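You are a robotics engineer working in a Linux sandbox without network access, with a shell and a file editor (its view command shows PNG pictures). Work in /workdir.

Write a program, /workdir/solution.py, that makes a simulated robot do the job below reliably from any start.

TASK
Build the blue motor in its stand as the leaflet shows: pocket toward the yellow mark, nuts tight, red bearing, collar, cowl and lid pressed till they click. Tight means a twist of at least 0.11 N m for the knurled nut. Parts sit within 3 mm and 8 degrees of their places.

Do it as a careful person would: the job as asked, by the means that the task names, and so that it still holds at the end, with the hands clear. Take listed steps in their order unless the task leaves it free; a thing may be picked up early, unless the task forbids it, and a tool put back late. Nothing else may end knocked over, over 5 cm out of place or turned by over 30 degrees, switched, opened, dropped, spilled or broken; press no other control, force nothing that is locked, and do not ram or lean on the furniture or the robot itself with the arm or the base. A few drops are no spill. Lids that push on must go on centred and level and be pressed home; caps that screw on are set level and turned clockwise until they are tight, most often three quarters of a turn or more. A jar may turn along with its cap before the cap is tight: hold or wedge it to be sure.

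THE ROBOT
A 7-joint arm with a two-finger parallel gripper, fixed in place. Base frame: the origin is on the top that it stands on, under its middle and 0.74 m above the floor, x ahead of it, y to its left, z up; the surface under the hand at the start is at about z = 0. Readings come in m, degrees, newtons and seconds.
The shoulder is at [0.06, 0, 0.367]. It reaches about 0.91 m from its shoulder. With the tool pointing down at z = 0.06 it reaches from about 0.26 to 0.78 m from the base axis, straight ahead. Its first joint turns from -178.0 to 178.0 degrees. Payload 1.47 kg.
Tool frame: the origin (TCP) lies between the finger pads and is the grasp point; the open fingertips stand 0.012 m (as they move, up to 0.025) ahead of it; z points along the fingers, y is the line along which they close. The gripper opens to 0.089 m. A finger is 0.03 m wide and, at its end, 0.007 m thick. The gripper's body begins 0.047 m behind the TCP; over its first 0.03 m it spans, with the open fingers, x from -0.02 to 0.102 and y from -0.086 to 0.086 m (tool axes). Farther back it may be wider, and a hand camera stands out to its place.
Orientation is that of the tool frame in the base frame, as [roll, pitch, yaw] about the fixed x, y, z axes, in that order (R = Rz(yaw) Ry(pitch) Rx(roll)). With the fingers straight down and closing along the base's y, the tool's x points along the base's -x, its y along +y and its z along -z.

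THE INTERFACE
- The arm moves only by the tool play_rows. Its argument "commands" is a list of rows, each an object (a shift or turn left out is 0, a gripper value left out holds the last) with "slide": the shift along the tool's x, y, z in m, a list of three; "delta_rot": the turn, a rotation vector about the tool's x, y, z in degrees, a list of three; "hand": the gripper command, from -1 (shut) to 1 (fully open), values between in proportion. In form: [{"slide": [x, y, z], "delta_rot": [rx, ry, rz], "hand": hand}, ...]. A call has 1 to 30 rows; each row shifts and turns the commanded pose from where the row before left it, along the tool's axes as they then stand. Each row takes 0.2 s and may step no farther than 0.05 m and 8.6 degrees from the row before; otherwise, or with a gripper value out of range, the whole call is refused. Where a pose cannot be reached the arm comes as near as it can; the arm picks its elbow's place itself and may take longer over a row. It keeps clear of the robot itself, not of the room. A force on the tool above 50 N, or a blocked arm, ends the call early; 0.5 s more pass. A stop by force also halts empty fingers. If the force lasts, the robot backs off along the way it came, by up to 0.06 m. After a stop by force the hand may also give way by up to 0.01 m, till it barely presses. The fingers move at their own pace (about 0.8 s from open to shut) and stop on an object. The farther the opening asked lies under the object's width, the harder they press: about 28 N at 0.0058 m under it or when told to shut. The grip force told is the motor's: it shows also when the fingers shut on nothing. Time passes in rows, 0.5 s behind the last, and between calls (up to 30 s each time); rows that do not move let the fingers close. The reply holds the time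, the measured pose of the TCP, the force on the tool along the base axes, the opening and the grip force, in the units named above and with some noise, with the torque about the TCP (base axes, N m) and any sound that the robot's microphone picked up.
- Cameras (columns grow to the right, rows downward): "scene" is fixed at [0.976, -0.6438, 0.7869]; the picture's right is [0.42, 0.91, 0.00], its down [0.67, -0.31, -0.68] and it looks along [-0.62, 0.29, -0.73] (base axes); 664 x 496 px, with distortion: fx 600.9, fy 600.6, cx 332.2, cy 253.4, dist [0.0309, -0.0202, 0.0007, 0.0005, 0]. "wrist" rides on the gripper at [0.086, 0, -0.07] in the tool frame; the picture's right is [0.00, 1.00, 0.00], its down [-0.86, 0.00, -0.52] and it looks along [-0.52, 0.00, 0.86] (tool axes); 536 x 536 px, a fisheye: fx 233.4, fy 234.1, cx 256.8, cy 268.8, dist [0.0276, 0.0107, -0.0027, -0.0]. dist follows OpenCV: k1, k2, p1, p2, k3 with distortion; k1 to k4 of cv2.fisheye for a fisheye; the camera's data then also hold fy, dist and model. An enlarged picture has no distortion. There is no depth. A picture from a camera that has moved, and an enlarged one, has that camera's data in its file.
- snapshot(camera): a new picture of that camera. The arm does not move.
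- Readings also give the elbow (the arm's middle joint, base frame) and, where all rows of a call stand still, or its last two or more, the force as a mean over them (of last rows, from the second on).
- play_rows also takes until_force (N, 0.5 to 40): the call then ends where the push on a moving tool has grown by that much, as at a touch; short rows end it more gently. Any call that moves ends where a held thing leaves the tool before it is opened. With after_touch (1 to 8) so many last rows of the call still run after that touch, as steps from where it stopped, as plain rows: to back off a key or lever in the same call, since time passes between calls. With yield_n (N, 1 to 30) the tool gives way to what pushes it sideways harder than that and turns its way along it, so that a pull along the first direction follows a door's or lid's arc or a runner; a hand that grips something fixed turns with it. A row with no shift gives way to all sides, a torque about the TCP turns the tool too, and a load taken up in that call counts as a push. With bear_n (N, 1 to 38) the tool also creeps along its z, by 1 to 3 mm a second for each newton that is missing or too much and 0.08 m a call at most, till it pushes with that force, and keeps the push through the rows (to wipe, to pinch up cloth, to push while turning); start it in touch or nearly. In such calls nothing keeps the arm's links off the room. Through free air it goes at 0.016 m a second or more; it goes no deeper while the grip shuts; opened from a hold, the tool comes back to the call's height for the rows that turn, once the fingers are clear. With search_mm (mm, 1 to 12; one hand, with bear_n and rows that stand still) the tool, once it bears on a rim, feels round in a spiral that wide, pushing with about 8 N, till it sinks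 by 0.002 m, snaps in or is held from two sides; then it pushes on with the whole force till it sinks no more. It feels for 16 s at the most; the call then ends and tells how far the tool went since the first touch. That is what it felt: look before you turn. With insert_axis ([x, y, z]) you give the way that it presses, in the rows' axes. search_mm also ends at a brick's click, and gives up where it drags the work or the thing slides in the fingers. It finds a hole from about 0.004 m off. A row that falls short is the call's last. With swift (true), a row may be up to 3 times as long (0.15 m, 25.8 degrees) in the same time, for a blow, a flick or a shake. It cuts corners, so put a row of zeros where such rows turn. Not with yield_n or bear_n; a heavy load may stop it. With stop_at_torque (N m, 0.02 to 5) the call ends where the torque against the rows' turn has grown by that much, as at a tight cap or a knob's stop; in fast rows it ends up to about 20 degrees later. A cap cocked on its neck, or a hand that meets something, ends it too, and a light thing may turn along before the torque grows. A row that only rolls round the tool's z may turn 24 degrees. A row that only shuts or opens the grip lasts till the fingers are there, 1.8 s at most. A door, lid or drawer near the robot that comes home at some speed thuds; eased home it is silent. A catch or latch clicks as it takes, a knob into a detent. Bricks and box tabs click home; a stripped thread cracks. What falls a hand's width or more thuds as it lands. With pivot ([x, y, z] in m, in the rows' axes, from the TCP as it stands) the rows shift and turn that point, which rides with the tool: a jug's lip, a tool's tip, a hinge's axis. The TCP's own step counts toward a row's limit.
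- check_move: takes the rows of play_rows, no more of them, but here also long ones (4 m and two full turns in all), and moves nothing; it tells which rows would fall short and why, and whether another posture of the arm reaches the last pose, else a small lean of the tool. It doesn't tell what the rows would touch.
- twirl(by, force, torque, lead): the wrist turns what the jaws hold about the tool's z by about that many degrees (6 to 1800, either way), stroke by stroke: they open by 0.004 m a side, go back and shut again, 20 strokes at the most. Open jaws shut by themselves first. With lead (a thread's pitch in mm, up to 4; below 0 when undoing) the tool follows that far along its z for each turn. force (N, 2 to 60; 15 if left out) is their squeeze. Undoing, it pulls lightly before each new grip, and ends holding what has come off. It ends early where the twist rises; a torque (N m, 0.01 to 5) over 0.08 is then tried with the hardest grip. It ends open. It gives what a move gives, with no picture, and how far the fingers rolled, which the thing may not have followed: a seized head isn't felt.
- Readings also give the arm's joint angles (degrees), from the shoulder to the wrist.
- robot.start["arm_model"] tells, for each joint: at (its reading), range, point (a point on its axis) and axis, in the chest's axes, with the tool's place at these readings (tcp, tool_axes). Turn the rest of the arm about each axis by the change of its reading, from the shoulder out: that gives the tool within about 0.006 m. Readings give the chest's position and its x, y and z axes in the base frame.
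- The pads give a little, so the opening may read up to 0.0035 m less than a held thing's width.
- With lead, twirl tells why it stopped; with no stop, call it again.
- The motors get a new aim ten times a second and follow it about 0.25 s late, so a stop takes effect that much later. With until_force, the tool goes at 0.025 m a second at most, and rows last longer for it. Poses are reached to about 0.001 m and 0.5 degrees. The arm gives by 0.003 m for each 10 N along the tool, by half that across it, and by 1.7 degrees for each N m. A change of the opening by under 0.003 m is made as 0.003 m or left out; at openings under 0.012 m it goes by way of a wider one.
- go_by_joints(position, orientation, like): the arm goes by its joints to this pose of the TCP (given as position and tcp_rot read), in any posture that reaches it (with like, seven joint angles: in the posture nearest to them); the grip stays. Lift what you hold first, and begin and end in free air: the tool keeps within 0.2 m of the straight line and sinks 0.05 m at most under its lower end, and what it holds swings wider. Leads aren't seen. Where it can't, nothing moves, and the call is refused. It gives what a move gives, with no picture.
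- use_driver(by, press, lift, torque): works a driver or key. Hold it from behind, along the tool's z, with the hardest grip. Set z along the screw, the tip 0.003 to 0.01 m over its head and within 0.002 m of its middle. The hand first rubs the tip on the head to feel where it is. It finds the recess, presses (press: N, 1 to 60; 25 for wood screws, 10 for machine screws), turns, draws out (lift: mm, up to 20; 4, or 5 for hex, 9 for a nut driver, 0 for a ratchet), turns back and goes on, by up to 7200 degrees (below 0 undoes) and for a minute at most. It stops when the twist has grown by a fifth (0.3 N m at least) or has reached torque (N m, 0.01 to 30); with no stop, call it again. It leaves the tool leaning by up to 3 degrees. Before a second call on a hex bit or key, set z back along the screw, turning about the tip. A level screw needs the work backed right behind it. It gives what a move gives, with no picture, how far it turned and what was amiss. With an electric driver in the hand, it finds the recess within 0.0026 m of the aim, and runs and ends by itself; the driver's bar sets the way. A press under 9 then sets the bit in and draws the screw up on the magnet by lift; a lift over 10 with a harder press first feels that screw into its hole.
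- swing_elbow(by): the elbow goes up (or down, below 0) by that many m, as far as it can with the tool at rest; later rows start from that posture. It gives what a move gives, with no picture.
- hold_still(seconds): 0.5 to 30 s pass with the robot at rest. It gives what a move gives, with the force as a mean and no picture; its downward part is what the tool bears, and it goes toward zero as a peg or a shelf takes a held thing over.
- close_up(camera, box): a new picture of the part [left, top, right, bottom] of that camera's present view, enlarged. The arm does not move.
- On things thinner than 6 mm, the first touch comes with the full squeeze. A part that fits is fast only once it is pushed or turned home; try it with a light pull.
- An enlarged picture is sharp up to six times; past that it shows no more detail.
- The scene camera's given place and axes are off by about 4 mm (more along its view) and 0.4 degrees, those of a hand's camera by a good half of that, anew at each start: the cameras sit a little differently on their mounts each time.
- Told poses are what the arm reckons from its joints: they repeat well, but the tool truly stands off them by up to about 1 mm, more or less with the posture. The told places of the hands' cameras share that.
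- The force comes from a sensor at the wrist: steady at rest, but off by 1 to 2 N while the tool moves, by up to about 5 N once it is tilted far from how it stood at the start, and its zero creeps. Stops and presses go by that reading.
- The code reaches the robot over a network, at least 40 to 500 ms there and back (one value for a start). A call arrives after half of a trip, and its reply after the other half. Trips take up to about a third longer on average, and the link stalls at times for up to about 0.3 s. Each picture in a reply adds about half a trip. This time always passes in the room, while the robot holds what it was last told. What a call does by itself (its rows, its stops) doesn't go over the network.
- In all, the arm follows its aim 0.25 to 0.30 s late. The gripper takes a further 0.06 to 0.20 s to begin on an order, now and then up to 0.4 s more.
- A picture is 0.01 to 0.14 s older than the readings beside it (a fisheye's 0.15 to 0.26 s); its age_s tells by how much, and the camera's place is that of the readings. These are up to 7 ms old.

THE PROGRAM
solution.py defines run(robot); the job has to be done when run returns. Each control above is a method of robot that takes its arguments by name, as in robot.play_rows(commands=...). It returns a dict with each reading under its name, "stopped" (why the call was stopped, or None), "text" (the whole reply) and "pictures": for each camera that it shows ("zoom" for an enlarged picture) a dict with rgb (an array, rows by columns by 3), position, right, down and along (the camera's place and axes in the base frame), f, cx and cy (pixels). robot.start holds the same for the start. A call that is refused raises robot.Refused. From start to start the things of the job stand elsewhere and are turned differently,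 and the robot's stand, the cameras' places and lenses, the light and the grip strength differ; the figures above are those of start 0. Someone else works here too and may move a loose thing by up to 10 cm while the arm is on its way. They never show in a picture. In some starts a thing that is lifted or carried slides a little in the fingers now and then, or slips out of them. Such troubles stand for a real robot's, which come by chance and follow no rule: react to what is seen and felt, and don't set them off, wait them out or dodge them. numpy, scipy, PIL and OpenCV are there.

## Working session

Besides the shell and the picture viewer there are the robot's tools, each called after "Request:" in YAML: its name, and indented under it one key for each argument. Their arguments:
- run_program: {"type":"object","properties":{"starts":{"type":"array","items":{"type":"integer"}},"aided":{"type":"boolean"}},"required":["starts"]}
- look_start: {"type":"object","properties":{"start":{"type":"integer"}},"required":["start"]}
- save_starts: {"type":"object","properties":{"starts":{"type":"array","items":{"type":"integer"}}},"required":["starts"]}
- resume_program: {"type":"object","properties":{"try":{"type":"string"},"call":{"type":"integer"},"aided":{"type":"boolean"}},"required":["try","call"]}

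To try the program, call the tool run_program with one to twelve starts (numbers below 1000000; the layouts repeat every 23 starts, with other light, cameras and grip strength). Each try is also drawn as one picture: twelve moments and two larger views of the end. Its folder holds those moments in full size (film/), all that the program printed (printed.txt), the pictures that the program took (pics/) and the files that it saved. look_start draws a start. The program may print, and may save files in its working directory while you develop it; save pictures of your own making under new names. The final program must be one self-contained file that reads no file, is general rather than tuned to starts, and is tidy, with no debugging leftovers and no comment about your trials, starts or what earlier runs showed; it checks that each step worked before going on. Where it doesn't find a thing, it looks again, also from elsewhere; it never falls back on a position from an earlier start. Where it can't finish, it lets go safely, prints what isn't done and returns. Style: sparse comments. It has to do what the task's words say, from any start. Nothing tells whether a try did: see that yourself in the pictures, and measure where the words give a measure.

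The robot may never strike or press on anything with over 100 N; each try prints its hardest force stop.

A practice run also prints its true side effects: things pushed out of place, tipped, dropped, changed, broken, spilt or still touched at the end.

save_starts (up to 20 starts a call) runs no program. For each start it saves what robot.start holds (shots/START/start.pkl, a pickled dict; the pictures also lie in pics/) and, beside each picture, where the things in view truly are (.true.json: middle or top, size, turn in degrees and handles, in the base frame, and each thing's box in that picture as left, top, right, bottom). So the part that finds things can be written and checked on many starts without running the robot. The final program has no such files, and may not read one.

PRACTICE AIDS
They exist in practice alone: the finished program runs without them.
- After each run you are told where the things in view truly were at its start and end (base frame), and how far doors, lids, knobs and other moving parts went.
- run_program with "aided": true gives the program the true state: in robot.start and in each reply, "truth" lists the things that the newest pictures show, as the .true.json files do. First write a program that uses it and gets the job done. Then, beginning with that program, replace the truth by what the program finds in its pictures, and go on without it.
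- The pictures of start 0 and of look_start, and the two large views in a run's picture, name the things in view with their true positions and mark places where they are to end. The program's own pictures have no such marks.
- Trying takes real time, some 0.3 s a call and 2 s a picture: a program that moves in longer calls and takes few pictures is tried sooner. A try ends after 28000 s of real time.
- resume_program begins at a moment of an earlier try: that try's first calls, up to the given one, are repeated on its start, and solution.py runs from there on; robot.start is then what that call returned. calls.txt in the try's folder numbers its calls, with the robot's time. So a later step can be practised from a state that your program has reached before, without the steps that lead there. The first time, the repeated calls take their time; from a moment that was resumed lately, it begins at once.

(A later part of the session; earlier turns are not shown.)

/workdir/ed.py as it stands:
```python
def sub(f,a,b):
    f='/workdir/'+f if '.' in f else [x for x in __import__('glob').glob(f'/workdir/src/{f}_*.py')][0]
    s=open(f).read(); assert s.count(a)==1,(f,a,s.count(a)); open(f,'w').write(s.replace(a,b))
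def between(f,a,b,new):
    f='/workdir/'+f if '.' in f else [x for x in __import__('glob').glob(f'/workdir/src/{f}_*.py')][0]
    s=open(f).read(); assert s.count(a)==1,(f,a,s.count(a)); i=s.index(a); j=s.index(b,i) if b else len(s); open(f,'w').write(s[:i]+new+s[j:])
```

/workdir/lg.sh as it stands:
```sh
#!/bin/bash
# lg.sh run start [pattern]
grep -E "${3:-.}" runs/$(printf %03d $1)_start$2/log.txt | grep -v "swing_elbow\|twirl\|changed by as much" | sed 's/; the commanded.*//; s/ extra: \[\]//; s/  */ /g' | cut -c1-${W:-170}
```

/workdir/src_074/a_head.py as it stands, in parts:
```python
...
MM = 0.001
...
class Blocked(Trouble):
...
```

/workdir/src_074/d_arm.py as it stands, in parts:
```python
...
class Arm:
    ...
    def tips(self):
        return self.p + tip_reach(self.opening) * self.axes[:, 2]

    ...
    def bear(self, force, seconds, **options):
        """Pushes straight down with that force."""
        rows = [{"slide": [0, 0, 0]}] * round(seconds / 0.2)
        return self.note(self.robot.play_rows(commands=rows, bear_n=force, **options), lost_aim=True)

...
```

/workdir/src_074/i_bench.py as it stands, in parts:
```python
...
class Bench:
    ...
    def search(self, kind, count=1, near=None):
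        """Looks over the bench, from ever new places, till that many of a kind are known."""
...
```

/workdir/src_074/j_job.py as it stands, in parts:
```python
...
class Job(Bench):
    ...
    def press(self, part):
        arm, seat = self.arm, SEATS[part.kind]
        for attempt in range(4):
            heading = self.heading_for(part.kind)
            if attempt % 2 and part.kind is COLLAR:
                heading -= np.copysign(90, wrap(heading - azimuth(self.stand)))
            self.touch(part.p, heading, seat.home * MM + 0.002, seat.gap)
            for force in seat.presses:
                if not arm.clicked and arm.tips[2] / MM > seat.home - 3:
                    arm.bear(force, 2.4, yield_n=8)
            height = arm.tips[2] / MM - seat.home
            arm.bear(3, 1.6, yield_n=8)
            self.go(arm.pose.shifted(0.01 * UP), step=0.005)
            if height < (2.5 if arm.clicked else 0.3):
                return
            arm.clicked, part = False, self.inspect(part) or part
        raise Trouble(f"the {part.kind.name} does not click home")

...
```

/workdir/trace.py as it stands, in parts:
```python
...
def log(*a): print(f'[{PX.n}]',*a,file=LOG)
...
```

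```bash
cd /workdir && cat > audit.py <<'EOF'
import glob,re,sys
for f in sorted(glob.glob(f'runs/{int(sys.argv[1]):03d}_start*/log.txt')):
    L=open(f).read().split('\n'); seg=[]; out=[]
    for l in L:
        seg.append(l)
        m=re.search(r'DONE (.*?) t ',l)
        if m:
            t='\n'.join(seg); seg=[]
            if m[1] in('red bearing','collar','cowl','lid'):
                c=re.findall(r"'bear_n': (\d+).*heard:.*(?:snap|click)",t); out.append(m[1][:3]+':'+('/'.join(c) or 'NONE'))
            if m[1]=='knurled nut':
                s=re.findall(r'screw \[[^\]]*\] (\S+) (.*)',t); last=s[-1]
                tw=re.search(r'([\d.]+) N m',last[1]); out.append('n%d:%s'%(len(s),tw[1] if tw else 'T' if 'rose' in last[1] else '??'))
    T='\n'.join(L)
    print(f[9:-8],' '.join(out),'| slips',[x[:5]+'@'+z.split()[-1] for x,z in re.findall(r"Slipped\('a part.*?\) (.*?) \[([^\]]*)\]",T)],'blocked',T.count('Blocked('),'fail',T.count('lift FAIL'),'miss',T.count('MISS'),'search',T.count('search_mm yield')+T.count('bear 8 search_mm'),'notthere',T.count('NOT THERE'))
EOF
python3 audit.py 75; python3 audit.py 70; python3 audit.py 73
```

```text
start1036 red:25 n4:T n3:T n4:T n4:T col:25 cow:20 lid:11 | slips [] blocked 0 fail 1 miss 1 search 0 notthere 0
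start1037 red:25 n4:T n3:T n5:T n4:T col:25 cow:20 lid:8 | slips [] blocked 0 fail 0 miss 0 search 1 notthere 0
start1038 red:25 n3:T n3:T n4:T n4:T col:25 cow:20 lid:11 | slips [] blocked 0 fail 1 miss 1 search 2 notthere 0
start1039 red:25 n4:T n4:T n4:T n4:T col:25 cow:20 lid:8 | slips [] blocked 0 fail 0 miss 0 search 1 notthere 0
start1040 red:25 n4:T n3:T n4:T n4:T col:25 cow:20 lid:11 | slips [] blocked 0 fail 0 miss 0 search 0 notthere 0
start1041 red:25 n5:T n3:T n4:T n4:T col:25 cow:20 lid:11 | slips ['red b@24.2'] blocked 0 fail 1 miss 1 search 0 notthere 0
start1043 red:25 n4:T n4:T n3:T n4:T col:25 cow:20 lid:8 | slips ['red b@24.8'] blocked 0 fail 0 miss 0 search 1 notthere 0
start1044 red:25 n4:T n3:T n3:T n6:T col:20 cow:20 lid:11 | slips [] blocked 0 fail 0 miss 0 search 1 notthere 0
start1045 red:25 n4:T n3:T n4:T n5:T col:25 cow:20 lid:11 | slips ['colla@144.5'] blocked 0 fail 0 miss 0 search 1 notthere 0
start1046 red:25 n5:T n3:T n4:T n4:T col:25 cow:20 lid:11 | slips [] blocked 0 fail 0 miss 1 search 3 notthere 0
start1047 red:25 n4:T n3:T n4:T n4:T col:25 cow:20 lid:8 | slips ['green@153.3'] blocked 0 fail 0 miss 0 search 2 notthere 0
start1024 red:25 n4:T n5:T n4:T n4:T col:25 cow:20 lid:11 | slips ['drive@64.8', 'stato@25.6', 'space@153.7', 'fan e@25.5', 'fan@25.1'] blocked 0 fail 1 miss 1 search 0 notthere 0
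start1025 red:25 n3:T n4:T n4:T n3:T col:25 cow:20 lid:NONE | slips [] blocked 0 fail 0 miss 0 search 1 notthere 0
start1026 red:25 n4:T n6:T n4:T n4:T col:25 cow:20 lid:11 | slips [] blocked 0 fail 0 miss 0 search 5 notthere 0
start1027 red:25 n4:T n4:T n3:T n3:T col:25 cow:20 lid:11 | slips [] blocked 0 fail 0 miss 0 search 0 notthere 0
start1028 red:25 n4:T n4:T n5:T n3:T col:25 cow:20 lid:11 | slips [] blocked 0 fail 0 miss 0 search 1 notthere 0
start1029 red:25 n4:T n4:T n4:T n4:T col:25 cow:20 lid:NONE | slips ['drive@28.3'] blocked 0 fail 2 miss 1 search 3 notthere 0
start1030 red:25 n5:T n4:T n4:T n4:T col:25 cow:20 lid:8 | slips [] blocked 0 fail 1 miss 1 search 2 notthere 0
start1031 red:25 n4:T n3:T n3:T n4:T col:20 | slips ['cowl@62.1'] blocked 0 fail 0 miss 0 search 0 notthere 0
start1032 red:25 n4:T n3:T n3:T n5:T col:25 cow:20 lid:8 | slips ['fan e@25.8'] blocked 0 fail 0 miss 0 search 4 notthere 0
start1033 red:25 n4:T n3:T n4:T n3:T col:25 cow:20 lid:11 | slips [] blocked 0 fail 0 miss 0 search 0 notthere 0
start1034 red:25 n4:T n4:T n4:T n5:T col:25 cow:20 lid:11 | slips [] blocked 0 fail 0 miss 0 search 6 notthere 0
start1035 red:25 n4:T n3:T n5:T n3:T col:25 cow:20 lid:11 | slips ['stato@60.3', 'green@154.2'] blocked 0 fail 3 miss 11 search 1 notthere 0
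start737 red:25 n4:T n5:T n4:T n4:T col:20 cow:20 lid:8 | slips ['knurl@55.'] blocked 0 fail 1 miss 5 search 1 notthere 0
start738 red:25 n4:T n3:T n4:T n4:T col:25 cow:20 lid:NONE | slips [] blocked 0 fail 1 miss 1 search 2 notthere 0
start739 red:25 n3:T n3:T n4:T n4:T col:25 cow:20 lid:11 | slips ['green@56.', 'stato@57.7'] blocked 0 fail 1 miss 1 search 0 notthere 0
start740 red:25 n4:T n4:T n4:T n3:T col:25 cow:20 lid:8 | slips ['stato@82.8', 'colla@51.4'] blocked 0 fail 1 miss 1 search 1 notthere 0
start741 red:25 n4:T n5:T n3:T n3:T col:25 cow:20 lid:11 | slips ['space@25.6', 'fan e@12.5', 'colla@24.4'] blocked 0 fail 0 miss 0 search 1 notthere 0
start742 red:25 n4:T n3:T n4:T | slips ['fan e@25.6', 'knurl@154.1'] blocked 0 fail 6 miss 9 search 0 notthere 0
start743 red:25 n4:T n3:T n4:T n4:T col:25 cow:20 lid:11 | slips [] blocked 0 fail 0 miss 0 search 0 notthere 1
start744 red:25 | slips ['green@139.5'] blocked 0 fail 0 miss 38 search 0 notthere 3
start745 red:25 n4:T n3:T n4:T n3:T col:38 cow:20 lid:11 | slips ['stato@52.1', 'knurl@26.', 'knurl@24.9'] blocked 0 fail 0 miss 1 search 0 notthere 0
start746 red:25 n4:T n3:T n4:T n4:T col:25 cow:20 lid:8 | slips [] blocked 0 fail 0 miss 0 search 1 notthere 0
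start747 red:25 n4:T n3:T n5:T n4:T col:25 cow:20 lid:11 | slips [] blocked 0 fail 0 miss 1 search 0 notthere 0
start748 red:25 n4:T n4:T n4:T n4:T col:25 cow:20 lid:NONE | slips [] blocked 0 fail 0 miss 0 search 0 notthere 0
```

```bash
cd /workdir && for a in "70 1025" "70 1029" "73 748" "75 1037"; do ./lg.sh $a | tail -11 | cut -c1-120; echo; done; ./lg.sh 73 745 | grep -B14 "DONE collar" | cut -c1-120; ./lg.sh 70 1034 | grep -B1 -A1 "search_mm" | cut -c1-150 | head -30
```

```text
[891] measure lid [-136.1 150.8 0. ] 0.82 
[904] lift lid [-135.8 150.4 0. ] cost 0.9 tilt 0 roll 0 w 30.1 [ 0.2 0. 30.9] 
[906] in hand lid d [-1.4 0.1 0. ] q 0.95 [-135.8 150.7 -0. ] w 30.1 
[906] via [-135.9 150.8] [-120. -120.] [ -2.2 -49.5]
[915] in hand lid d [-0.5 -0.1 0. ] q 0.97 [ -2.5 -49.2 157.6] w 30.1 
[920] bear 5 yield_n foot [ -1.9 -50.1 84. ] w 30.1 [0.6, 1.06, 2.39]
[921] * play_rows {} mean force: [0.58, 0.97, 1.88] | heard: snap
[928] bear 4 yield_n tips [ -1.5 -49.3 102.1] w 0.0 [-0.25, 1.13, 2.52]
[929] bear 3 yield_n tips [ -1.4 -49.3 102.1] w 0.0 [-0.59, 1.31, 3.33]
[933] locate lid [ -1.9 -49.6 83. ] yaw 0.0 q 0.99 
[933] DONE lid t 2022 shaft [ 0.4 -0.1 0. ]

[969] measure lid [-85. 175.9 0. ] 0.98 
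[981] lift lid [-85. 176. 0.] cost 0.0 tilt 0 roll 0 w 30.0 [-0.6 -0. 32.4] 
[983] in hand lid d [-0.7 0.2 -0. ] q 0.96 [-85. 176. -0.] w 30.0 
[983] via [-84.5 176.3] [-120. -30.] [ -0.3 -48.8]
[991] in hand lid d [-1.5 0. -0. ] q 0.94 [ -0.3 -48.5 158.4] w 29.7 
[996] bear 5 yield_n foot [ 0.4 -47.9 83.4] w 29.7 [-0.47, 0.14, 2.79]
[997] * play_rows {} mean force: [-0.16, 0.41, 0.7] | heard: snap
[1007] bear 4 yield_n tips [ 0.4 -48.1 102.5] w 0.0 [-0.56, 0.01, 2.63]
[1008] bear 3 yield_n tips [ 0.5 -48.1 102.6] w 0.0 [-0.52, 0.14, 2.68]
[1012] locate lid [ 0.1 -48.3 83. ] yaw 0.2 q 1.00 
[1012] DONE lid t 2235 shaft [0.2 0.2 0. ]

[1054] measure lid [-162.2 14. 0. ] 1.00 TRUE [-163.3 13.7 9. ] z[0.0, 0.018] tilt0 yaw101.0
[1066] lift lid [-162.2 14. 0. ] cost 0.0 tilt 0 roll 0 w 29.9 [ 0.5 0. 31.9] 
[1068] in hand lid d [-0.2 0.4 0. ] q 0.98 [-162.5 14.4 -0. ] w 29.9 TRUE [-163.3 15.1 9. ] z[0.0, 0.018] tilt0 yaw101.0
[1068] via [-162.9 14.2] [ -60. -150.] [ 1. -48.6]
[1073] in hand lid d [-0.3 0.2 0. ] q 0.97 [ 0.9 -49.3 158. ] w 29.9 TRUE [ 0.2 -48.8 167. ] z[0.158, 0.176] tilt0 yaw-1
[1078] bear 5 yield_n foot [ 1.8 -48.9 84.1] w 29.9 [-0.83, 0.68, 2.9]
[1079] * play_rows {} mean force: [-0.3, 0.46, 0.53] | heard: snap
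[1089] bear 4 yield_n tips [ 0.9 -49.2 102.7] w 0.0 [-0.94, 0.14, 2.92]
[1090] bear 3 yield_n tips [ 1.1 -49.2 102.7] w 0.0 [-0.9, 0.29, 3.12]
[1094] locate lid [ 1.5 -48.6 83. ] yaw 0.0 q 0.98 TRUE [ 0.9 -48.1 93. ] z[0.084, 0.102] tilt0 yaw-17.0
[1094] DONE lid t 2165 shaft [ 0.6 -0.4 0. ]

[940] in hand lid d [ 0.7 -0.3 -0. ] q 0.96 [ -0.4 -48.9 158.7] w 29.6 
[943] bear 5 yield_n foot [ 0.4 -48.7 114. ] w 29.6 [0.18, -1.35, 4.76]
[944] * play_rows {'bear_n': 8, 'search_mm': 3} mean force: [-0.38, -0.04, 4.84] | the tool went since the first touch: 
[944] bear 8 search_mm foot [ 0.7 -49.5 84.8] w 29.6 [-0.38, -0.04, 4.84]
[945] bear 5 yield_n foot [ 0.8 -49.4 84.6] w 29.6 [-1.41, 0.72, 4.3]
[957] bear 4 yield_n tips [ 0.4 -48.9 102.5] w 0.0 [-0.5, 0.04, 2.35]
[958] * play_rows {'bear_n': 8, 'yield_n': 8} mean force: [-1.78, -0.43, 7.37] | heard: snap
[958] bear 8 yield_n tips [ 0.2 -48.9 101.3] w 0.0 [-1.78, -0.43, 7.37]
[959] bear 3 yield_n tips [ 0.2 -48.8 101.4] w 0.0 [-0.53, -0.21, 3.24]
[963] locate lid [ -0.7 -48.4 83. ] yaw 0.1 q 0.99 
[963] DONE lid t 2119 shaft [0.2 0.4 0. ]

[1188] in hand colla d [ 0. 0.2 -0. ] q 0.89 [ 48. -154.5 0. ] w 14.8 TRUE [ 48.3 -155.4 4. ] z[0.0, 0.008] tilt0 yaw-3.
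[1188] via [ 47.7 -154.5] [ 60. -120.] [ 0.6 -0.2]
[1192] in hand colla d [ 1.5 -0.2 0. ] q 0.72 [ 0.8 0.2 152.6] w 14.8 TRUE [ 1.4 -0.3 155. ] z[0.151, 0.159] tilt2 yaw27
[1195] bear 5 yield_n foot [ 1.5 -0.3 129.6] w 14.8 [-0.16, 0.42, 3.21]
[1204] bear 4 yield_n tips [ 2. -0.2 136.1] w 9.5 [0.1, 0.39, 2.28]
[1205] bear 15 yield_n tips [ 4.3 -0.4 135.8] w 8.1 [-3.24, 1.4, 14.24]
[1206] bear 20 yield_n tips [ 4.5 -0.4 135.7] w 8.4 [-5.01, 1.55, 19.76]
[1207] bear 25 yield_n tips [ 4.7 -0.6 135.6] w 8.4 [-6.59, 2.5, 24.62]
[1208] bear 30 yield_n tips [ 4.9 -0.6 135.6] w 8.7 [-7.25, 2.73, 29.52]
[1209] bear 34 yield_n tips [ 4.9 -0.5 135.5] w 9.2 [-7.17, 2.58, 33.52]
[1210] * play_rows {'bear_n': 38, 'yield_n': 8} mean force: [-7.19, 2.57, 37.3] | heard: snap
[1210] bear 38 yield_n tips [ 4.9 -0.8 134.5] w 9.2 [-7.19, 2.57, 37.3]
[1211] bear 3 yield_n tips [ -0.5 1.1 135. ] w 8.1 [1.66, 0.16, 7.74]
[1215] locate collar [ 0.7 -0.2 127. ] yaw -0.2 q 0.95 TRUE [ 1.4 -0.3 131. ] z[0.127, 0.135] tilt0 yaw27.0
[1215] DONE collar t 2443 shaft [ 0.8 -0.2 0. ]
[348] bear 5 yield_n foot [ -0.2 0.4 115.4] w 14.8 [0.69, -0.37, 1.03]
[349] bear 8 search_mm foot [-1.5 -0.9 92. ] w 14.8 [0.93, -1.37, 8.34]
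[350] bear 5 yield_n foot [-2.1 -0.4 92. ] w 14.8 [1.38, -0.76, 6.05]
--
[377] bear 5 yield_n foot [ -0.6 -0.2 115.7] w 21.6 [0.8, -0.39, 0.84]
[378] bear 8 search_mm foot [ 1.1 -1.2 96.8] w 21.6 [0.15, -0.75, 8.2]
[379] bear 5 yield_n foot [ 0.3 -1.1 96.8] w 21.6 [-0.46, 2.68, 5.47]
--
[511] bear 4 yield_n foot [-25.6 -26.9 115.8] w 16.0 [0.25, -1.16, 2.08]
[512] bear 8 search_mm foot [-27.7 -26.5 110.3] w 16.0 [1.53, 0.93, 8.28]
[513] bear 4 yield_n foot [-27.8 -26.5 110.3] w 16.0 [3.05, 2.73, 4.36]
--
[575] bear 4 yield_n foot [-25.7 26.5 117.2] w 16.0 [-0.08, -1.72, 2.97]
[576] * play_rows {'bear_n': 8, 'search_mm': 3} mean force: [-1.38, -2.55, 6.22] | the tool went since the first touch: [-0.0008, -0.0004, -0.006] | s
[576] bear 8 search_mm foot [-26.1 26.7 111.1] w 15.7 [-1.38, -2.55, 6.22]
[577] bear 4 yield_n foot [-26.2 26.7 111.1] w 15.7 [0.06, -1.53, 3.53]
--
[641] bear 4 yield_n foot [ 27.1 -26.4 117.3] w 16.0 [-0.2, -1.43, 2.92]
[642] * play_rows {'bear_n': 8, 'search_mm': 3} mean force: [-1.41, -2.19, 6.36] | the tool went since the first touch: [-0.0007, -0.0008, -0.0057] | 
[642] bear 8 search_mm foot [ 26.4 -26.6 111.6] w 16.0 [-1.41, -2.19, 6.36]
[643] bear 4 yield_n foot [ 26.3 -26.6 111.6] w 16.0 [-0.21, -0.98, 3.46]
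--
[907] bear 5 yield_n foot [ -0.8 -49.2 58.6] w 22.1 [0.72, -0.84, 0.61]
[908] * play_rows {'bear_n': 8, 'search_mm': 3} mean force: [-0.82, -1.88, 8.06] | the tool went since the first touch: [-0.0017, -0.0026, 0.0002] | s
[908] bear 8 search_mm foot [ -2. -49.9 53.1] w 22.1 [-0.82, -1.88, 8.06]
[909] bear 5 yield_n foot [ -1.8 -50.3 53.1] w 22.1 [-0.27, -0.19, 4.24]
```

```bash
cd /workdir && cat > v/e1.py <<'EOF'
from ed import *
sub('j','''                if not arm.clicked and arm.tips[2] / MM > seat.home - 3:
                    arm.bear(force, 2.4, yield_n=8)
''','''                if arm.tips[2] / MM > seat.home - 3:
                    arm.bear(force, 2.4, yield_n=8)
                if arm.clicked:
                    break
''')
EOF
PYTHONPATH=. python3 v/e1.py; cat stress2.py; for s in 710 711 712 713 714 715 716 717 718 719 720 721; do echo -n "$s: "; ./lg.sh 65 $s "TROUBLE|Trouble" 2>/dev/null| sed 's/.*Slipped(.*) //; s/.*Trouble//' | tr '\n' ';' | cut -c1-260; echo; done
```

```text
RNG=None; DROPS={}
_take=Bench.take
def take(s,kind):
    global RNG
    RNG=RNG or np.random.default_rng(int(s.stand[0]*1e7))
    _take(s,kind); key=(kind,len(s.built))
    if kind in (RED_BEARING,SPACER,GREEN_BEARING,NUT,FAN,COLLAR,CAPACITOR,LID) and key not in DROPS:
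        DROPS[key]=1
        if RNG.random()<0.3:
            a=s.arm; off=RNG.uniform(0.055,0.11)*toward(RNG.choice([bearing(s.foot-s.stand),s.yaw+90,s.yaw,s.yaw+180])+RNG.uniform(-25,25))
            s.carry(s.holding_at(at_height(s.stand+off,s.hover()),s.heading_for(kind)))
            a.holding=0; a.grip(a.opening+0.008); a.rest(1.0); a.grip(0)
            raise Slipped('test')
Bench.take=take
_put=Job.put_in
def put_in(s,kind):
    try: _put(s,kind)
    except (Slipped,Blocked): raise
    except Trouble as t:
        if kind not in (NUT,COLLAR): raise
        log('TROUBLE GIVEN UP',t); print('gave up',t); s.built.append(Part(kind,s.place_of(kind),0,sure=-1))
Job.put_in=put_in
_fin=Job.finish
Job.finish=lambda s,p: None if p.sure==-1 else _fin(s,p)
710: red bearing [-68.8 -9.2 133.4];(f"the {kind.name} was not found");: the red bearing was not found;

711: green bearing [ 3.2 -87.1 151.1];(f"the {kind.name} was not found");: the green bearing was not found;

712: spacer [-13.7 58.3 153.7];green bearing [-78. 27.2 153.5];knurled nut [ 21.1 86.1 153.1];knurled nut [ 94.7 -6.2 152.9];capacitor [ 26. 58.9 158.4];

713: red bearing [-11.2 68.4 133.8];(f"the {kind.name} was not found");: the red bearing was not found;

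714: drive end shield [-66.6 169. 25.5];red bearing [-63.4 -52.4 133. ];(f"the {kind.name} was not found");: the red bearing was not found;

715: red bearing [-63. 22.8 133. ];green bearing [ 88.7 -15. 153.1];(f"the {kind.name} could not be picked up");: the fan end shield could not be picked up;

716: spacer [ -0. 52. 153.4];spacer [ 59.7 119.1 24.8];green bearing [-72.7 -14.1 153.2];knurled nut [78.9 73.9 64.7];fan [ -59.6 -149.3 139.8];collar [ 7.8 52.7 152. ];[1460] TROUBLE GIVEN UP the collar could not be picked up;capacitor [-45.3 26.9 157.7];

717: (f"the {kind.name} could not be picked up");: the fan end shield could not be picked up;

718: spacer [-90.6 4.8 153.4];(f"the {kind.name} could not be picked up");: the fan end shield could not be picked up;

719: green bearing [ 58.2 18.5 153.4];(f"the {kind.name} could not be picked up");: the green bearing could not be picked up;

720: red bearing [-55.6 -64.1 132.8];(f"the {kind.name} was not found");: the red bearing was not found;

721: red bearing [-50.4 -1.7 132.9];knurled nut [-20.9 69.8 153.5];knurled nut [ 54.1 -9.9 152.9];fan [ 62.2 -54.5 151.9];lid [ 68.6 14.9 157. ];
```

```bash
cd /workdir && ls && wc -l src/*.py && cat mk.sh && diff -r src src_074
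```

```text
__pycache__
audit.py
base.py
cov.py
covv.py
dev.py
ed.py
exp1.py
exp10.py
exp11.py
exp12.py
exp13.py
exp14.py
exp15.py
exp2.py
exp3.py
exp4.py
exp5.py
exp6.py
exp7.py
exp8.py
exp9.py
gather.py
ih.py
jt.py
kin0.py
layouts.pkl
lg.sh
lq.py
mk.sh
mkx.py
mont.py
pics
pics.py
plans.py
rec.py
rect.py
runs
shots
sl.py
solution.py
src
src_019
src_024
src_037
src_044
src_047
src_048
src_052
src_058
src_060
src_067
src_069
src_072
src_074
start0
stress.py
stress2.py
t1.py
t10.py
t11.py
t12.py
t13.py
t14.py
t15.py
t16.py
t17.py
t18.py
t19.py
t2.py
t20.py
t21.py
t22.py
t23.py
t24.py
t25.py
t26.py
t27.py
t28.py
t29.py
t3.py
t30.py
t31.py
t32.py
t33.py
t34.py
t35.py
t36.py
t37.py
t38.py
t39.py
t4.py
t40.py
t41.py
t42.py
t43.py
t44.py
t5.py
t6.py
t60.py
t61.py
t62.py
t63.py
t64.py
t65.py
t7.py
t8.py
t9.py
trace.py
truth.py
unused.py
up.py
v
   66 src/a_head.py
  108 src/b_view.py
   87 src/c_edges.py
  163 src/d_arm.py
  213 src/e_parts.py
   92 src/f_eye.py
  196 src/g_grasp.py
  141 src/h_find.py
  511 src/i_bench.py
  301 src/j_job.py
 1878 total
#!/bin/bash
cd /workdir
python3 - "$@" <<'P'
import glob,sys
s='\n\n'.join(open(f).read() for f in sorted(glob.glob('src/[a-y]_*.py')))
for f in sys.argv[1:]: s+=open(f).read()
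open('solution.py','w').write(s); compile(s,'s','exec')
P
diff -r src/j_job.py src_074/j_job.py
192c192
<                 if arm.tips[2] / MM > seat.home - 3:
---
>                 if not arm.clicked and arm.tips[2] / MM > seat.home - 3:
194,195d193
<                 if arm.clicked:
<                     break
```

```bash
cd /workdir && cat src/j_job.py
```

```text
@dataclass
class Seat:
    """Heights (mm) of a part's foot where it meets its place and where it rests, and the push that gets it there.

    The fingertips can go no lower than floor. A part that clicks is then pressed, with the fingers gap apart,
    till they stand at the height home.
    """
    entry: float
    rest: float
    push: float = 5
    presses: tuple = ()
    home: float = 0.0
    gap: float = 0.0
    floor: float = 0.0


FIRM = (15, 20, 25, 30, 34, 38)
SEATS = {
    DRIVE: Seat(49, 40, 8),
    RED_BEARING: Seat(52, 44, presses=FIRM, home=52.3, floor=53),
    STATOR: Seat(53, 49, 8),
    ROTOR: Seat(54, 10, 8),
    SPACER: Seat(138, 90, floor=93.6),
    GREEN_BEARING: Seat(138, 97),
    SHIELD: Seat(124, 96, 8),
    NUT: Seat(119, 111.7, 4),
    FAN: Seat(138, 114.7),
    COLLAR: Seat(138, 127, presses=FIRM, home=135.1, gap=0.0085),
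    COWL: Seat(130, 107, presses=FIRM, home=142.8),
    CAPACITOR: Seat(80, 53),
    LID: Seat(97, 83, presses=(8, 11, 14, 17, 20), home=101.1),
}
ON_SHAFT = (SPACER, GREEN_BEARING, FAN, COLLAR)
OUTBOARD = (POCKET, CAPACITOR, LID)
NUT_TOP, NUT_PITCH, NUT_TORQUE = 0.121, 0.8, 0.15


class Job(Bench):
    def __init__(self, robot):
        super().__init__(robot)
        self.done = []

    def build(self):
        self.persist(self.find_stand)
        self.frame = Part(DRIVE, self.stand, self.yaw)
        self.persist(self.survey)
        self.persist(self.clear_stand)
        for kind in KINDS:
            for _ in range(self.wanted(kind) + 2):
                if self.wanted(kind):
                    self.persist(self.put_in, kind)
                    self.persist(self.finish, self.built[-1])
            if self.wanted(kind):
                raise Trouble(f"the {kind.name} does not stay in its place")
            self.done.append(kind)

    def persist(self, step, *args):
        trouble = None
        for _ in range(7):
            try:
                self.start_over(trouble)
                return step(*args)
            except (Slipped, Blocked) as new:
                trouble = new
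        raise trouble

    def place_of(self, kind):
        if kind is NUT:
            x, y = corners(ROD * MM)[(0, 2, 1, 3)[sum(part.kind is NUT for part in self.built)]]
            p = self.frame.p + turn("z", self.frame.yaw) @ [x, y, 0]
        elif kind in OUTBOARD:
            p = self.pocket
        else:
            p = self.shaft if kind in ON_SHAFT else self.frame.p
        return at_height(p, SEATS[kind].rest * MM)

    def square_heading(self, offset=0.0):
        az = azimuth(self.stand)
        return az + wrap(self.frame.yaw - offset - az, 90)

    def heading_for(self, kind):
        if kind in OUTBOARD:
            outward = wrap(self.yaw - 90 - azimuth(self.stand))
            return azimuth(self.stand) + (outward if abs(outward) < 110 else wrap(outward, 180))
        if kind is STATOR:
            return self.yaw - self.held.yaw
        return self.square_heading(self.held.yaw if kind.period else 0.0)

    def put_in(self, kind):
        """Gets a part into its place, where it may also have dropped from the fingers."""
        if kind is CAPACITOR:
            self.straighten()
        try:
            heading = self.bring(kind)
            self.insert(self.place_of(kind), heading, SEATS[kind])
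        except Slipped:
            if self.held.kind is not kind or apart(self.foot, self.place_of(kind)) > 0.006:
                raise
            self.free_hand()
        except Missing:
            if self.inspect(Part(kind, self.place_of(kind), self.frame.yaw)) is None:
                raise
        self.built.append(Part(kind, self.place_of(kind), self.frame.yaw))

    def finish(self, part):
        """Lets go of a part in its place, makes it fast and checks it. One that is not there counts as loose again."""
        kind = part.kind
        if kind is NUT:
            self.screw_down(part)
            return
        there = self.let_go() if self.held else kind not in (ROTOR, *ON_SHAFT) or self.feels(part)
        if there and SEATS[kind].presses:
            self.press(part)
        if not (there and self.inspect(part)):
            self.fallen.add(kind)
            self.built.remove(part)
        elif kind in (STATOR, SHIELD):
            self.straighten()

    def bring(self, kind):
        """Holds a part over its place. One that has slid in the fingers is put down and gripped anew."""
        for regrips_left in (2, 1, 0):
            self.take(kind)
            self.arm.clicked, heading = False, self.heading_for(kind)
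            first, sure = self.in_hand()
            self.carry(self.holding_at(at_height(self.place_of(kind), self.hover()), heading))
            self.arm.raise_elbow()
            last, still = self.in_hand()
            if np.linalg.norm(last - first) < 2 * MM and still > 0.6 * sure:
                self.held.foot += np.clip(last, -1.5 * MM, 1.5 * MM) * [0.5, 1, 0] * (still > 0.3)
                break
            if regrips_left:
                self.fallen.add(kind)
                self.set_down(slack=0.035)
        return heading

    def in_hand(self):
        """How far off its place in the tool frame the camera sees the held part, and how well."""
        arm, held = self.arm, self.held
        arm.rest()
        part = Part(held.kind, self.foot, arm.pose.heading + held.yaw)
        view = self.eye.look(part.edges, 0.008)
        seen = fit_place([view], best_place(view, part, 6 * MM, 0.75 * MM))
        return (seen.p - part.p) @ arm.axes, seen.sure

    def insert(self, place, heading, seat):
        """Lowers the held part into its place, feeling for it where it stops short."""
        arm, kind = self.arm, self.held.kind
        lowest = max(seat.rest * MM, seat.floor * MM - kind.tips)
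        for _ in range(3):
            self.align(self.holding_at(at_height(place, self.foot[2]), heading))
            over = self.holding_at(at_height(place, (seat.entry + 3) * MM), heading)
            if arm.move(over, step=0.005, until_force=8):
                self.align(over)
            arm.bear(seat.push, 2 + (self.foot[2] - lowest) / 0.014, yield_n=3)
            if self.foot[2] > lowest + 0.003:
                arm.bear(8, 1, search_mm=3)
                arm.bear(seat.push, 1 + max(0.0, self.foot[2] - lowest) / 0.014, yield_n=3)
            if self.foot[2] < lowest + 0.003:
                return
            self.go(arm.pose.at(over.p[2] + 0.005), step=0.005)
        raise Blocked(f"the {kind.name} does not go into its place")

    def touch(self, place, heading, height, gap=0.0):
        """Sets the fingertips down lightly on what stands at this place."""
        arm = self.arm
        over = Pose(at_height(place, height + 0.007 + tip_reach(gap)), heading)
        self.go(arm.pose.at(max(TRAVEL, arm.p[2])))
        arm.grip(gap)
        self.travel(over.shifted(0.015 * UP))
        self.align(over.shifted(0.015 * UP))
        if arm.move(over, step=0.004, until_force=4):
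            self.align(over)
        arm.bear(4, 2.4, yield_n=3)

    def feels(self, part):
        """Whether the fingertips find the part's top. From above, the rings round the shaft look much alike."""
        top = part.p[2] + part.kind.height
        self.touch(part.p, self.square_heading(), top, 0.011 * (part.kind in ON_SHAFT))
        found = self.arm.tips[2] > top - 0.002
        self.go(self.arm.pose.shifted(0.01 * UP), step=0.005)
        return found

    def press(self, part):
        arm, seat = self.arm, SEATS[part.kind]
        for attempt in range(4):
            heading = self.heading_for(part.kind)
            if attempt % 2 and part.kind is COLLAR:
                heading -= np.copysign(90, wrap(heading - azimuth(self.stand)))
            self.touch(part.p, heading, seat.home * MM + 0.002, seat.gap)
            for force in seat.presses:
                if arm.tips[2] / MM > seat.home - 3:
                    arm.bear(force, 2.4, yield_n=8)
                if arm.clicked:
                    break
            height = arm.tips[2] / MM - seat.home
            arm.bear(3, 1.6, yield_n=8)
            self.go(arm.pose.shifted(0.01 * UP), step=0.005)
            if height < (2.5 if arm.clicked else 0.3):
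                return
            arm.clicked, part = False, self.inspect(part) or part
        raise Trouble(f"the {part.kind.name} does not click home")

    def straighten(self):
        """Turns the stator in its seat, by shutting the fingers on its pocket, till that faces the mark."""
        outward = -toward(self.yaw + 90)
        place = at_height(self.frame.p + POCKET_OUT * MM * outward, SEATS[STATOR].rest * MM)
        for tries_left in (2, 1, 0):
            seen = self.inspect(Part(POCKET, at_height(self.pocket, place[2])))
            off = abs((seen.p - place) @ toward(self.yaw)) if seen else 0.012
            if off < (2 if tries_left else 5) * MM:
                return
            pose = grasp_pose(place + 0.005 * outward, POCKET.width, POCKET.tips, self.heading_for(POCKET), 0, 0)
            self.travel(pose.at(TRAVEL))
            self.arm.grip(POCKET.width + 2 * off + 0.008)
            if tries_left and self.arm.move(pose, step=0.005, until_force=8):
                self.arm.grip(0)
                self.arm.grip(POCKET.width + 0.008)
                self.pocket = place
        raise Trouble("the pocket does not face the mark")

    def straddle(self, nut, tips):
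        """Brings the open fingers round a nut on its rod, to where they end at the height tips (mm) when shut."""
        arm = self.arm
        arm.grip(NUT.width + 0.009)
        if apart(arm.p, nut.p) > 0.005:
            self.travel(Pose(at_height(nut.p, TRAVEL), self.square_heading()))
        pose = Pose(at_height(nut.p, tips * MM + tip_reach(NUT.width)), arm.pose.heading)
        arm.move(pose, step=0.004, until_force=8)
        self.align(pose.at(arm.p[2]))

    def screw_down(self, nut):
        """Twirls a nut till it stops twice at the torque, and feels that it has come all the way down."""
        arm = self.arm
        self.held, arm.holding = None, 0.0
        for _ in range(3):
            self.straddle(nut, 118)
            arm.grip(0)
            there, stops = arm.opening > 0.7 * NUT.width, 0
            for tips in (118.5, 117.5, *[115.5] * 5):
                if there and stops < 2:
                    self.straddle(nut, tips)
                    rolled = arm.twirl(by=1800, lead=NUT_PITCH, torque=NUT_TORQUE, force=15)["fingers rolled"]
                    twist = re.search(r"([\d.]+) N m", arm.stopped)
                    tight = "rose to the torque" in arm.stopped or twist and float(twist[1]) > 0.125
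                    stops = 0 if not tight else stops + 1 if abs(rolled) < 45 else 1
            arm.grip(NUT.width + 0.009)
            self.go(arm.pose.shifted(0.015 * UP), step=0.005)
            self.go(arm.pose.at(TRAVEL))
            arm.unwind()
            if not there:
                self.fallen.add(NUT)
                self.built.remove(nut)
                return
            self.touch(nut.p, self.square_heading(), NUT_TOP)
            height = arm.tips[2] - NUT_TOP
            self.go(arm.pose.shifted(0.01 * UP), step=0.005)
            if height < 0.0018 and stops == 2:
                return
        raise Trouble("a nut is not tight")

    def locate(self, kind, place, back):
        """Where a part sits near this place, and the view of it from above."""
        part = Part(kind, place, self.yaw if kind is STATOR else self.frame.yaw)
        heading = self.heading_for(kind) if kind in OUTBOARD else self.square_heading()
        self.travel(self.eye.above(place - back * toward(heading), heading, TRAVEL))
        play = (12 if kind is POCKET else 4) * MM
        view = self.look_at(part, play + 0.004)
        return fit_place([view], best_place(view, part, play, 0.75 * MM, range(-12, 13, 3))), view

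    def inspect(self, fitted):
        """The part as it sits in its place, or None. The next ones' places are taken from it."""
        kind = fitted.kind
        for back in (0.0, 0.02, -0.015):
            part, view = self.locate(kind, fitted.p, back)
            if part.sure > 0.58:
                break
        else:
            return None
        if kind in (DRIVE, SHIELD):
            self.frame = part
        elif kind is RED_BEARING:
            self.frame.p = part.p
        elif kind is STATOR:
            self.pocket = part.p - POCKET_OUT * MM * toward(part.yaw + 90)
        elif kind in OUTBOARD:
            self.pocket = part.p
        if kind in (ROTOR, SPACER, SHIELD, FAN):
            tip = fit_place([view], best_place(view, Part(SHAFT_TIP, at_height(part.p, 0)), 2 * MM, 0.25 * MM))
            self.shaft = tip.p if tip.sure > 0.6 else part.p
        return part


def run(robot):
    job = Job(robot)
    try:
        job.build()
    except Exception as trouble:
        print(f"Stopped: {trouble}. Not done:", ", ".join(kind.name for kind in KINDS if kind not in job.done))
    with suppress(Trouble, robot.Refused):
        job.withdraw()
```

```bash
cd /workdir && cat src/a_head.py src/d_arm.py && cat stress2.py
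```

```text
"""Builds the capacitor motor of the leaflet in its stand.

Lengths are in metres and angles in degrees, except in the part drawings, which are in millimetres.
"""
import re
from contextlib import suppress
from dataclasses import dataclass, field, replace
from functools import cache
from itertools import product

import cv2
import numpy as np
from scipy.optimize import least_squares
from scipy.spatial.transform import Rotation

MM = 0.001
UP = np.array([0.0, 0.0, 1.0])


class Trouble(Exception):
    pass


class Blocked(Trouble):
    pass


class Slipped(Trouble):
    pass


class Missing(Trouble):
    pass


def turn(axis, degrees):
    c, s = np.cos(np.radians(degrees)), np.sin(np.radians(degrees))
    i, j = {"x": (1, 2), "y": (2, 0), "z": (0, 1)}[axis]
    m = np.eye(3)
    m[i, i] = m[j, j] = c
    m[i, j], m[j, i] = -s, s
    return m


def wrap(degrees, period=360.0):
    return (degrees + period / 2) % period - period / 2


def ramp(x, low, high):
    return np.clip((x - low) / (high - low), 0, 1)


def toward(degrees):
    return np.array([np.cos(np.radians(degrees)), np.sin(np.radians(degrees)), 0.0])


def bearing(v):
    return float(np.degrees(np.arctan2(v[1], v[0])))


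def at_height(p, z):
    return np.array([p[0], p[1], z], float)


def apart(a, b):
    return float(np.hypot(a[0] - b[0], a[1] - b[1]))
SHOULDER = np.array([0.06, 0.0, 0.367])
JAW_SPAN, WRIST = 0.0888, 0.247
FLIP = np.diag([1.0, -1.0, -1.0])


def azimuth(p):
    return bearing(np.asarray(p)[:2] - SHOULDER[:2])


def tip_reach(opening):
    """How far the fingertips stand ahead of the TCP: they swing on 55 mm links."""
    return np.sqrt(0.055 ** 2 - (opening / 2 - 0.009) ** 2) - 0.030


@dataclass
class Pose:
    """The TCP at p, the camera's side toward heading, the fingers tilted toward heading."""
    p: np.ndarray
    heading: float
    tilt: float = 0.0

    @staticmethod
    def of(p, axes):
        return Pose(p, bearing(axes[:, 1]) + 90, np.degrees(np.arctan2(axes[2, 0], -axes[2, 2])))

    @property
    def axes(self):
        return turn("z", self.heading) @ FLIP @ turn("y", self.tilt)

    @property
    def roll(self):
        """About the angle of the last joint."""
        return wrap(self.heading - azimuth(self.p))

    def shifted(self, by):
        return Pose(self.p + by, self.heading, self.tilt)

    def at(self, z):
        return Pose(at_height(self.p, z), self.heading, self.tilt)

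    def way_to(self, goal, step=0.04):
        """Poses on the way to goal; long ways bend round the base, and the last joint never passes its end."""
        length = np.linalg.norm(goal.p - self.p)
        swing = azimuth(goal.p) - azimuth(self.p)
        spin = swing + goal.roll - self.roll
        n = int(max(length * 1.1 / step, np.hypot(spin, goal.tilt - self.tilt) / 8)) + 1
        poses = []
        for t in np.arange(1, n + 1) / n:
            p = self.p + t * (goal.p - self.p)
            if abs(swing) > 15:
                r = (1 - t) * apart(self.p, SHOULDER) + t * apart(goal.p, SHOULDER)
                p = at_height(SHOULDER + r * toward(azimuth(self.p) + t * swing), p[2])
            poses.append(Pose(p, self.heading + t * spin, self.tilt + t * (goal.tilt - self.tilt)))
        return poses


class Arm:
    def __init__(self, robot):
        self.robot = robot
        self.clicked = False
        self.holding = 0.0
        self.note(robot.start, lost_aim=True)

    def note(self, reply, lost_aim=False):
        self.reply = reply
        self.p = np.array(reply["position"])
        self.axes = Rotation.from_euler("xyz", reply["tcp_rot"], degrees=True).as_matrix()
        self.opening = reply["grip_width"]
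        self.clicked |= bool(re.search("heard:.*(snap|click)", reply["text"]))
        self.stopped = reply["stopped"] or "out of reach" * ("out of reach" in reply["text"])
        if lost_aim or self.stopped:
            self.aim = (self.p, self.axes)
        if self.holding and ("left the tool" in self.stopped or self.opening < self.holding - 0.004):
            raise Slipped("a part slipped out of the fingers")
        return reply

    @property
    def pose(self):
        return Pose.of(self.p, self.axes)

    def rows(self, poses, size=1):
        (p, axes), rows = self.aim, []
        for pose in poses:
            twist = Rotation.from_matrix(axes.T @ pose.axes).as_rotvec(degrees=True)
            n = int(max(np.linalg.norm(twist) / 8.5, np.linalg.norm(pose.p - p) / 0.049) / size) + 1
            for _ in range(n):
                rows.append({"slide": (axes.T @ (pose.p - p) / n).tolist(), "delta_rot": (twist / n).tolist()})
                axes = axes @ Rotation.from_rotvec(twist / n, degrees=True).as_matrix()
            p, axes = pose.p, pose.axes
        return rows

    def follow(self, poses, **options):
        rows = self.rows(poses)
        self.aim = (poses[-1].p, poses[-1].axes)
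        for first in range(0, len(rows), 30):
            self.note(self.robot.play_rows(commands=rows[first:first + 30], **options))
            if "left the tool" in self.stopped:  # the empty fingers have let go of what they touched
                return self.follow(poses[np.argmin([np.linalg.norm(pose.p - self.p) for pose in poses]):], **options)
            if self.stopped:
                return False
        return True

    def way(self, goals, step):
        poses = [Pose.of(*self.aim)]
        for goal in goals:
            poses += poses[-1].way_to(goal, step)
        return poses[1:]

    def move(self, *goals, step=0.04, **options):
        return self.follow(self.way(goals, step), **options)

    def can_reach(self, *goals):
        poses = self.way(goals, 0.04)
        rows = self.rows(poses[::-1 - len(poses) // 30][::-1], size=10)
        return "would fall short" not in self.robot.check_move(commands=rows)

    @property
    def tips(self):
        return self.p + tip_reach(self.opening) * self.axes[:, 2]

    def settle(self):
        """In free air the reading tells where the robot's own aim lies, to within its steps."""
        p, axes = self.aim
        twist = Rotation.from_matrix(axes.T @ self.axes).as_rotvec()
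        shift = self.p - p
        self.aim = (p + shift * (1.0 if np.linalg.norm(shift) > 1.2 * MM else 0.3),
                    axes @ Rotation.from_rotvec(twist * (1.0 if np.linalg.norm(twist) > 0.012 else 0.3)).as_matrix())

    def rest(self, seconds=0.5):
        return self.note(self.robot.hold_still(seconds=seconds))

    def elbow_out(self):
        outward = toward(azimuth(self.p - WRIST * self.axes[:, 2]))
        return float(np.cross(outward, np.array(self.reply["elbow"]) - SHOULDER)[2])

    def raise_elbow(self):
        if abs(self.elbow_out()) > 0.05:
            self.note(self.robot.swing_elbow(by=0.2), lost_aim=True)

    def go_by_joints(self, goal):
        """To goal, in the posture that has the elbow up."""
        orientation = Rotation.from_matrix(goal.axes).as_euler("xyz", degrees=True)
        like = [azimuth(goal.p), 0, 0, 120, 0, 60, -goal.roll]
        with suppress(self.robot.Refused):
            reply = self.robot.go_by_joints(position=goal.p.tolist(), orientation=orientation.tolist(), like=like)
            self.note(reply, lost_aim=True)

    def grip(self, opening):
        return self.note(self.robot.play_rows(commands=[{"hand": float(np.clip(2 * opening / JAW_SPAN - 1, -1, 1))}]))

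    def bear(self, force, seconds, **options):
        """Pushes straight down with that force."""
        rows = [{"slide": [0, 0, 0]}] * round(seconds / 0.2)
        return self.note(self.robot.play_rows(commands=rows, bear_n=force, **options), lost_aim=True)

    def twirl(self, **options):
        return self.note(self.robot.twirl(**options), lost_aim=True)

    def unwind(self):
        """Turns the last joint back to its middle."""
        for _ in range(4):
            self.raise_elbow()
            self.follow([Pose(self.aim[0], self.pose.heading + np.clip(self.reply["joint angles"][6], -45, 45))])

RNG=None; DROPS={}
_take=Bench.take
def take(s,kind):
    global RNG
    RNG=RNG or np.random.default_rng(int(s.stand[0]*1e7))
    _take(s,kind); key=(kind,len(s.built))
    if kind in (RED_BEARING,SPACER,GREEN_BEARING,NUT,FAN,COLLAR,CAPACITOR,LID) and key not in DROPS:
        DROPS[key]=1
        if RNG.random()<0.3:
            a=s.arm; off=RNG.uniform(0.055,0.11)*toward(RNG.choice([bearing(s.foot-s.stand),s.yaw+90,s.yaw,s.yaw+180])+RNG.uniform(-25,25))
            s.carry(s.holding_at(at_height(s.stand+off,s.hover()),s.heading_for(kind)))
            a.holding=0; a.grip(a.opening+0.008); a.rest(1.0); a.grip(0)
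            raise Slipped('test')
Bench.take=take
_put=Job.put_in
def put_in(s,kind):
    try: _put(s,kind)
    except (Slipped,Blocked): raise
    except Trouble as t:
        if kind not in (NUT,COLLAR): raise
        log('TROUBLE GIVEN UP',t); print('gave up',t); s.built.append(Part(kind,s.place_of(kind),0,sure=-1))
Job.put_in=put_in
_fin=Job.finish
Job.finish=lambda s,p: None if p.sure==-1 else _fin(s,p)
```

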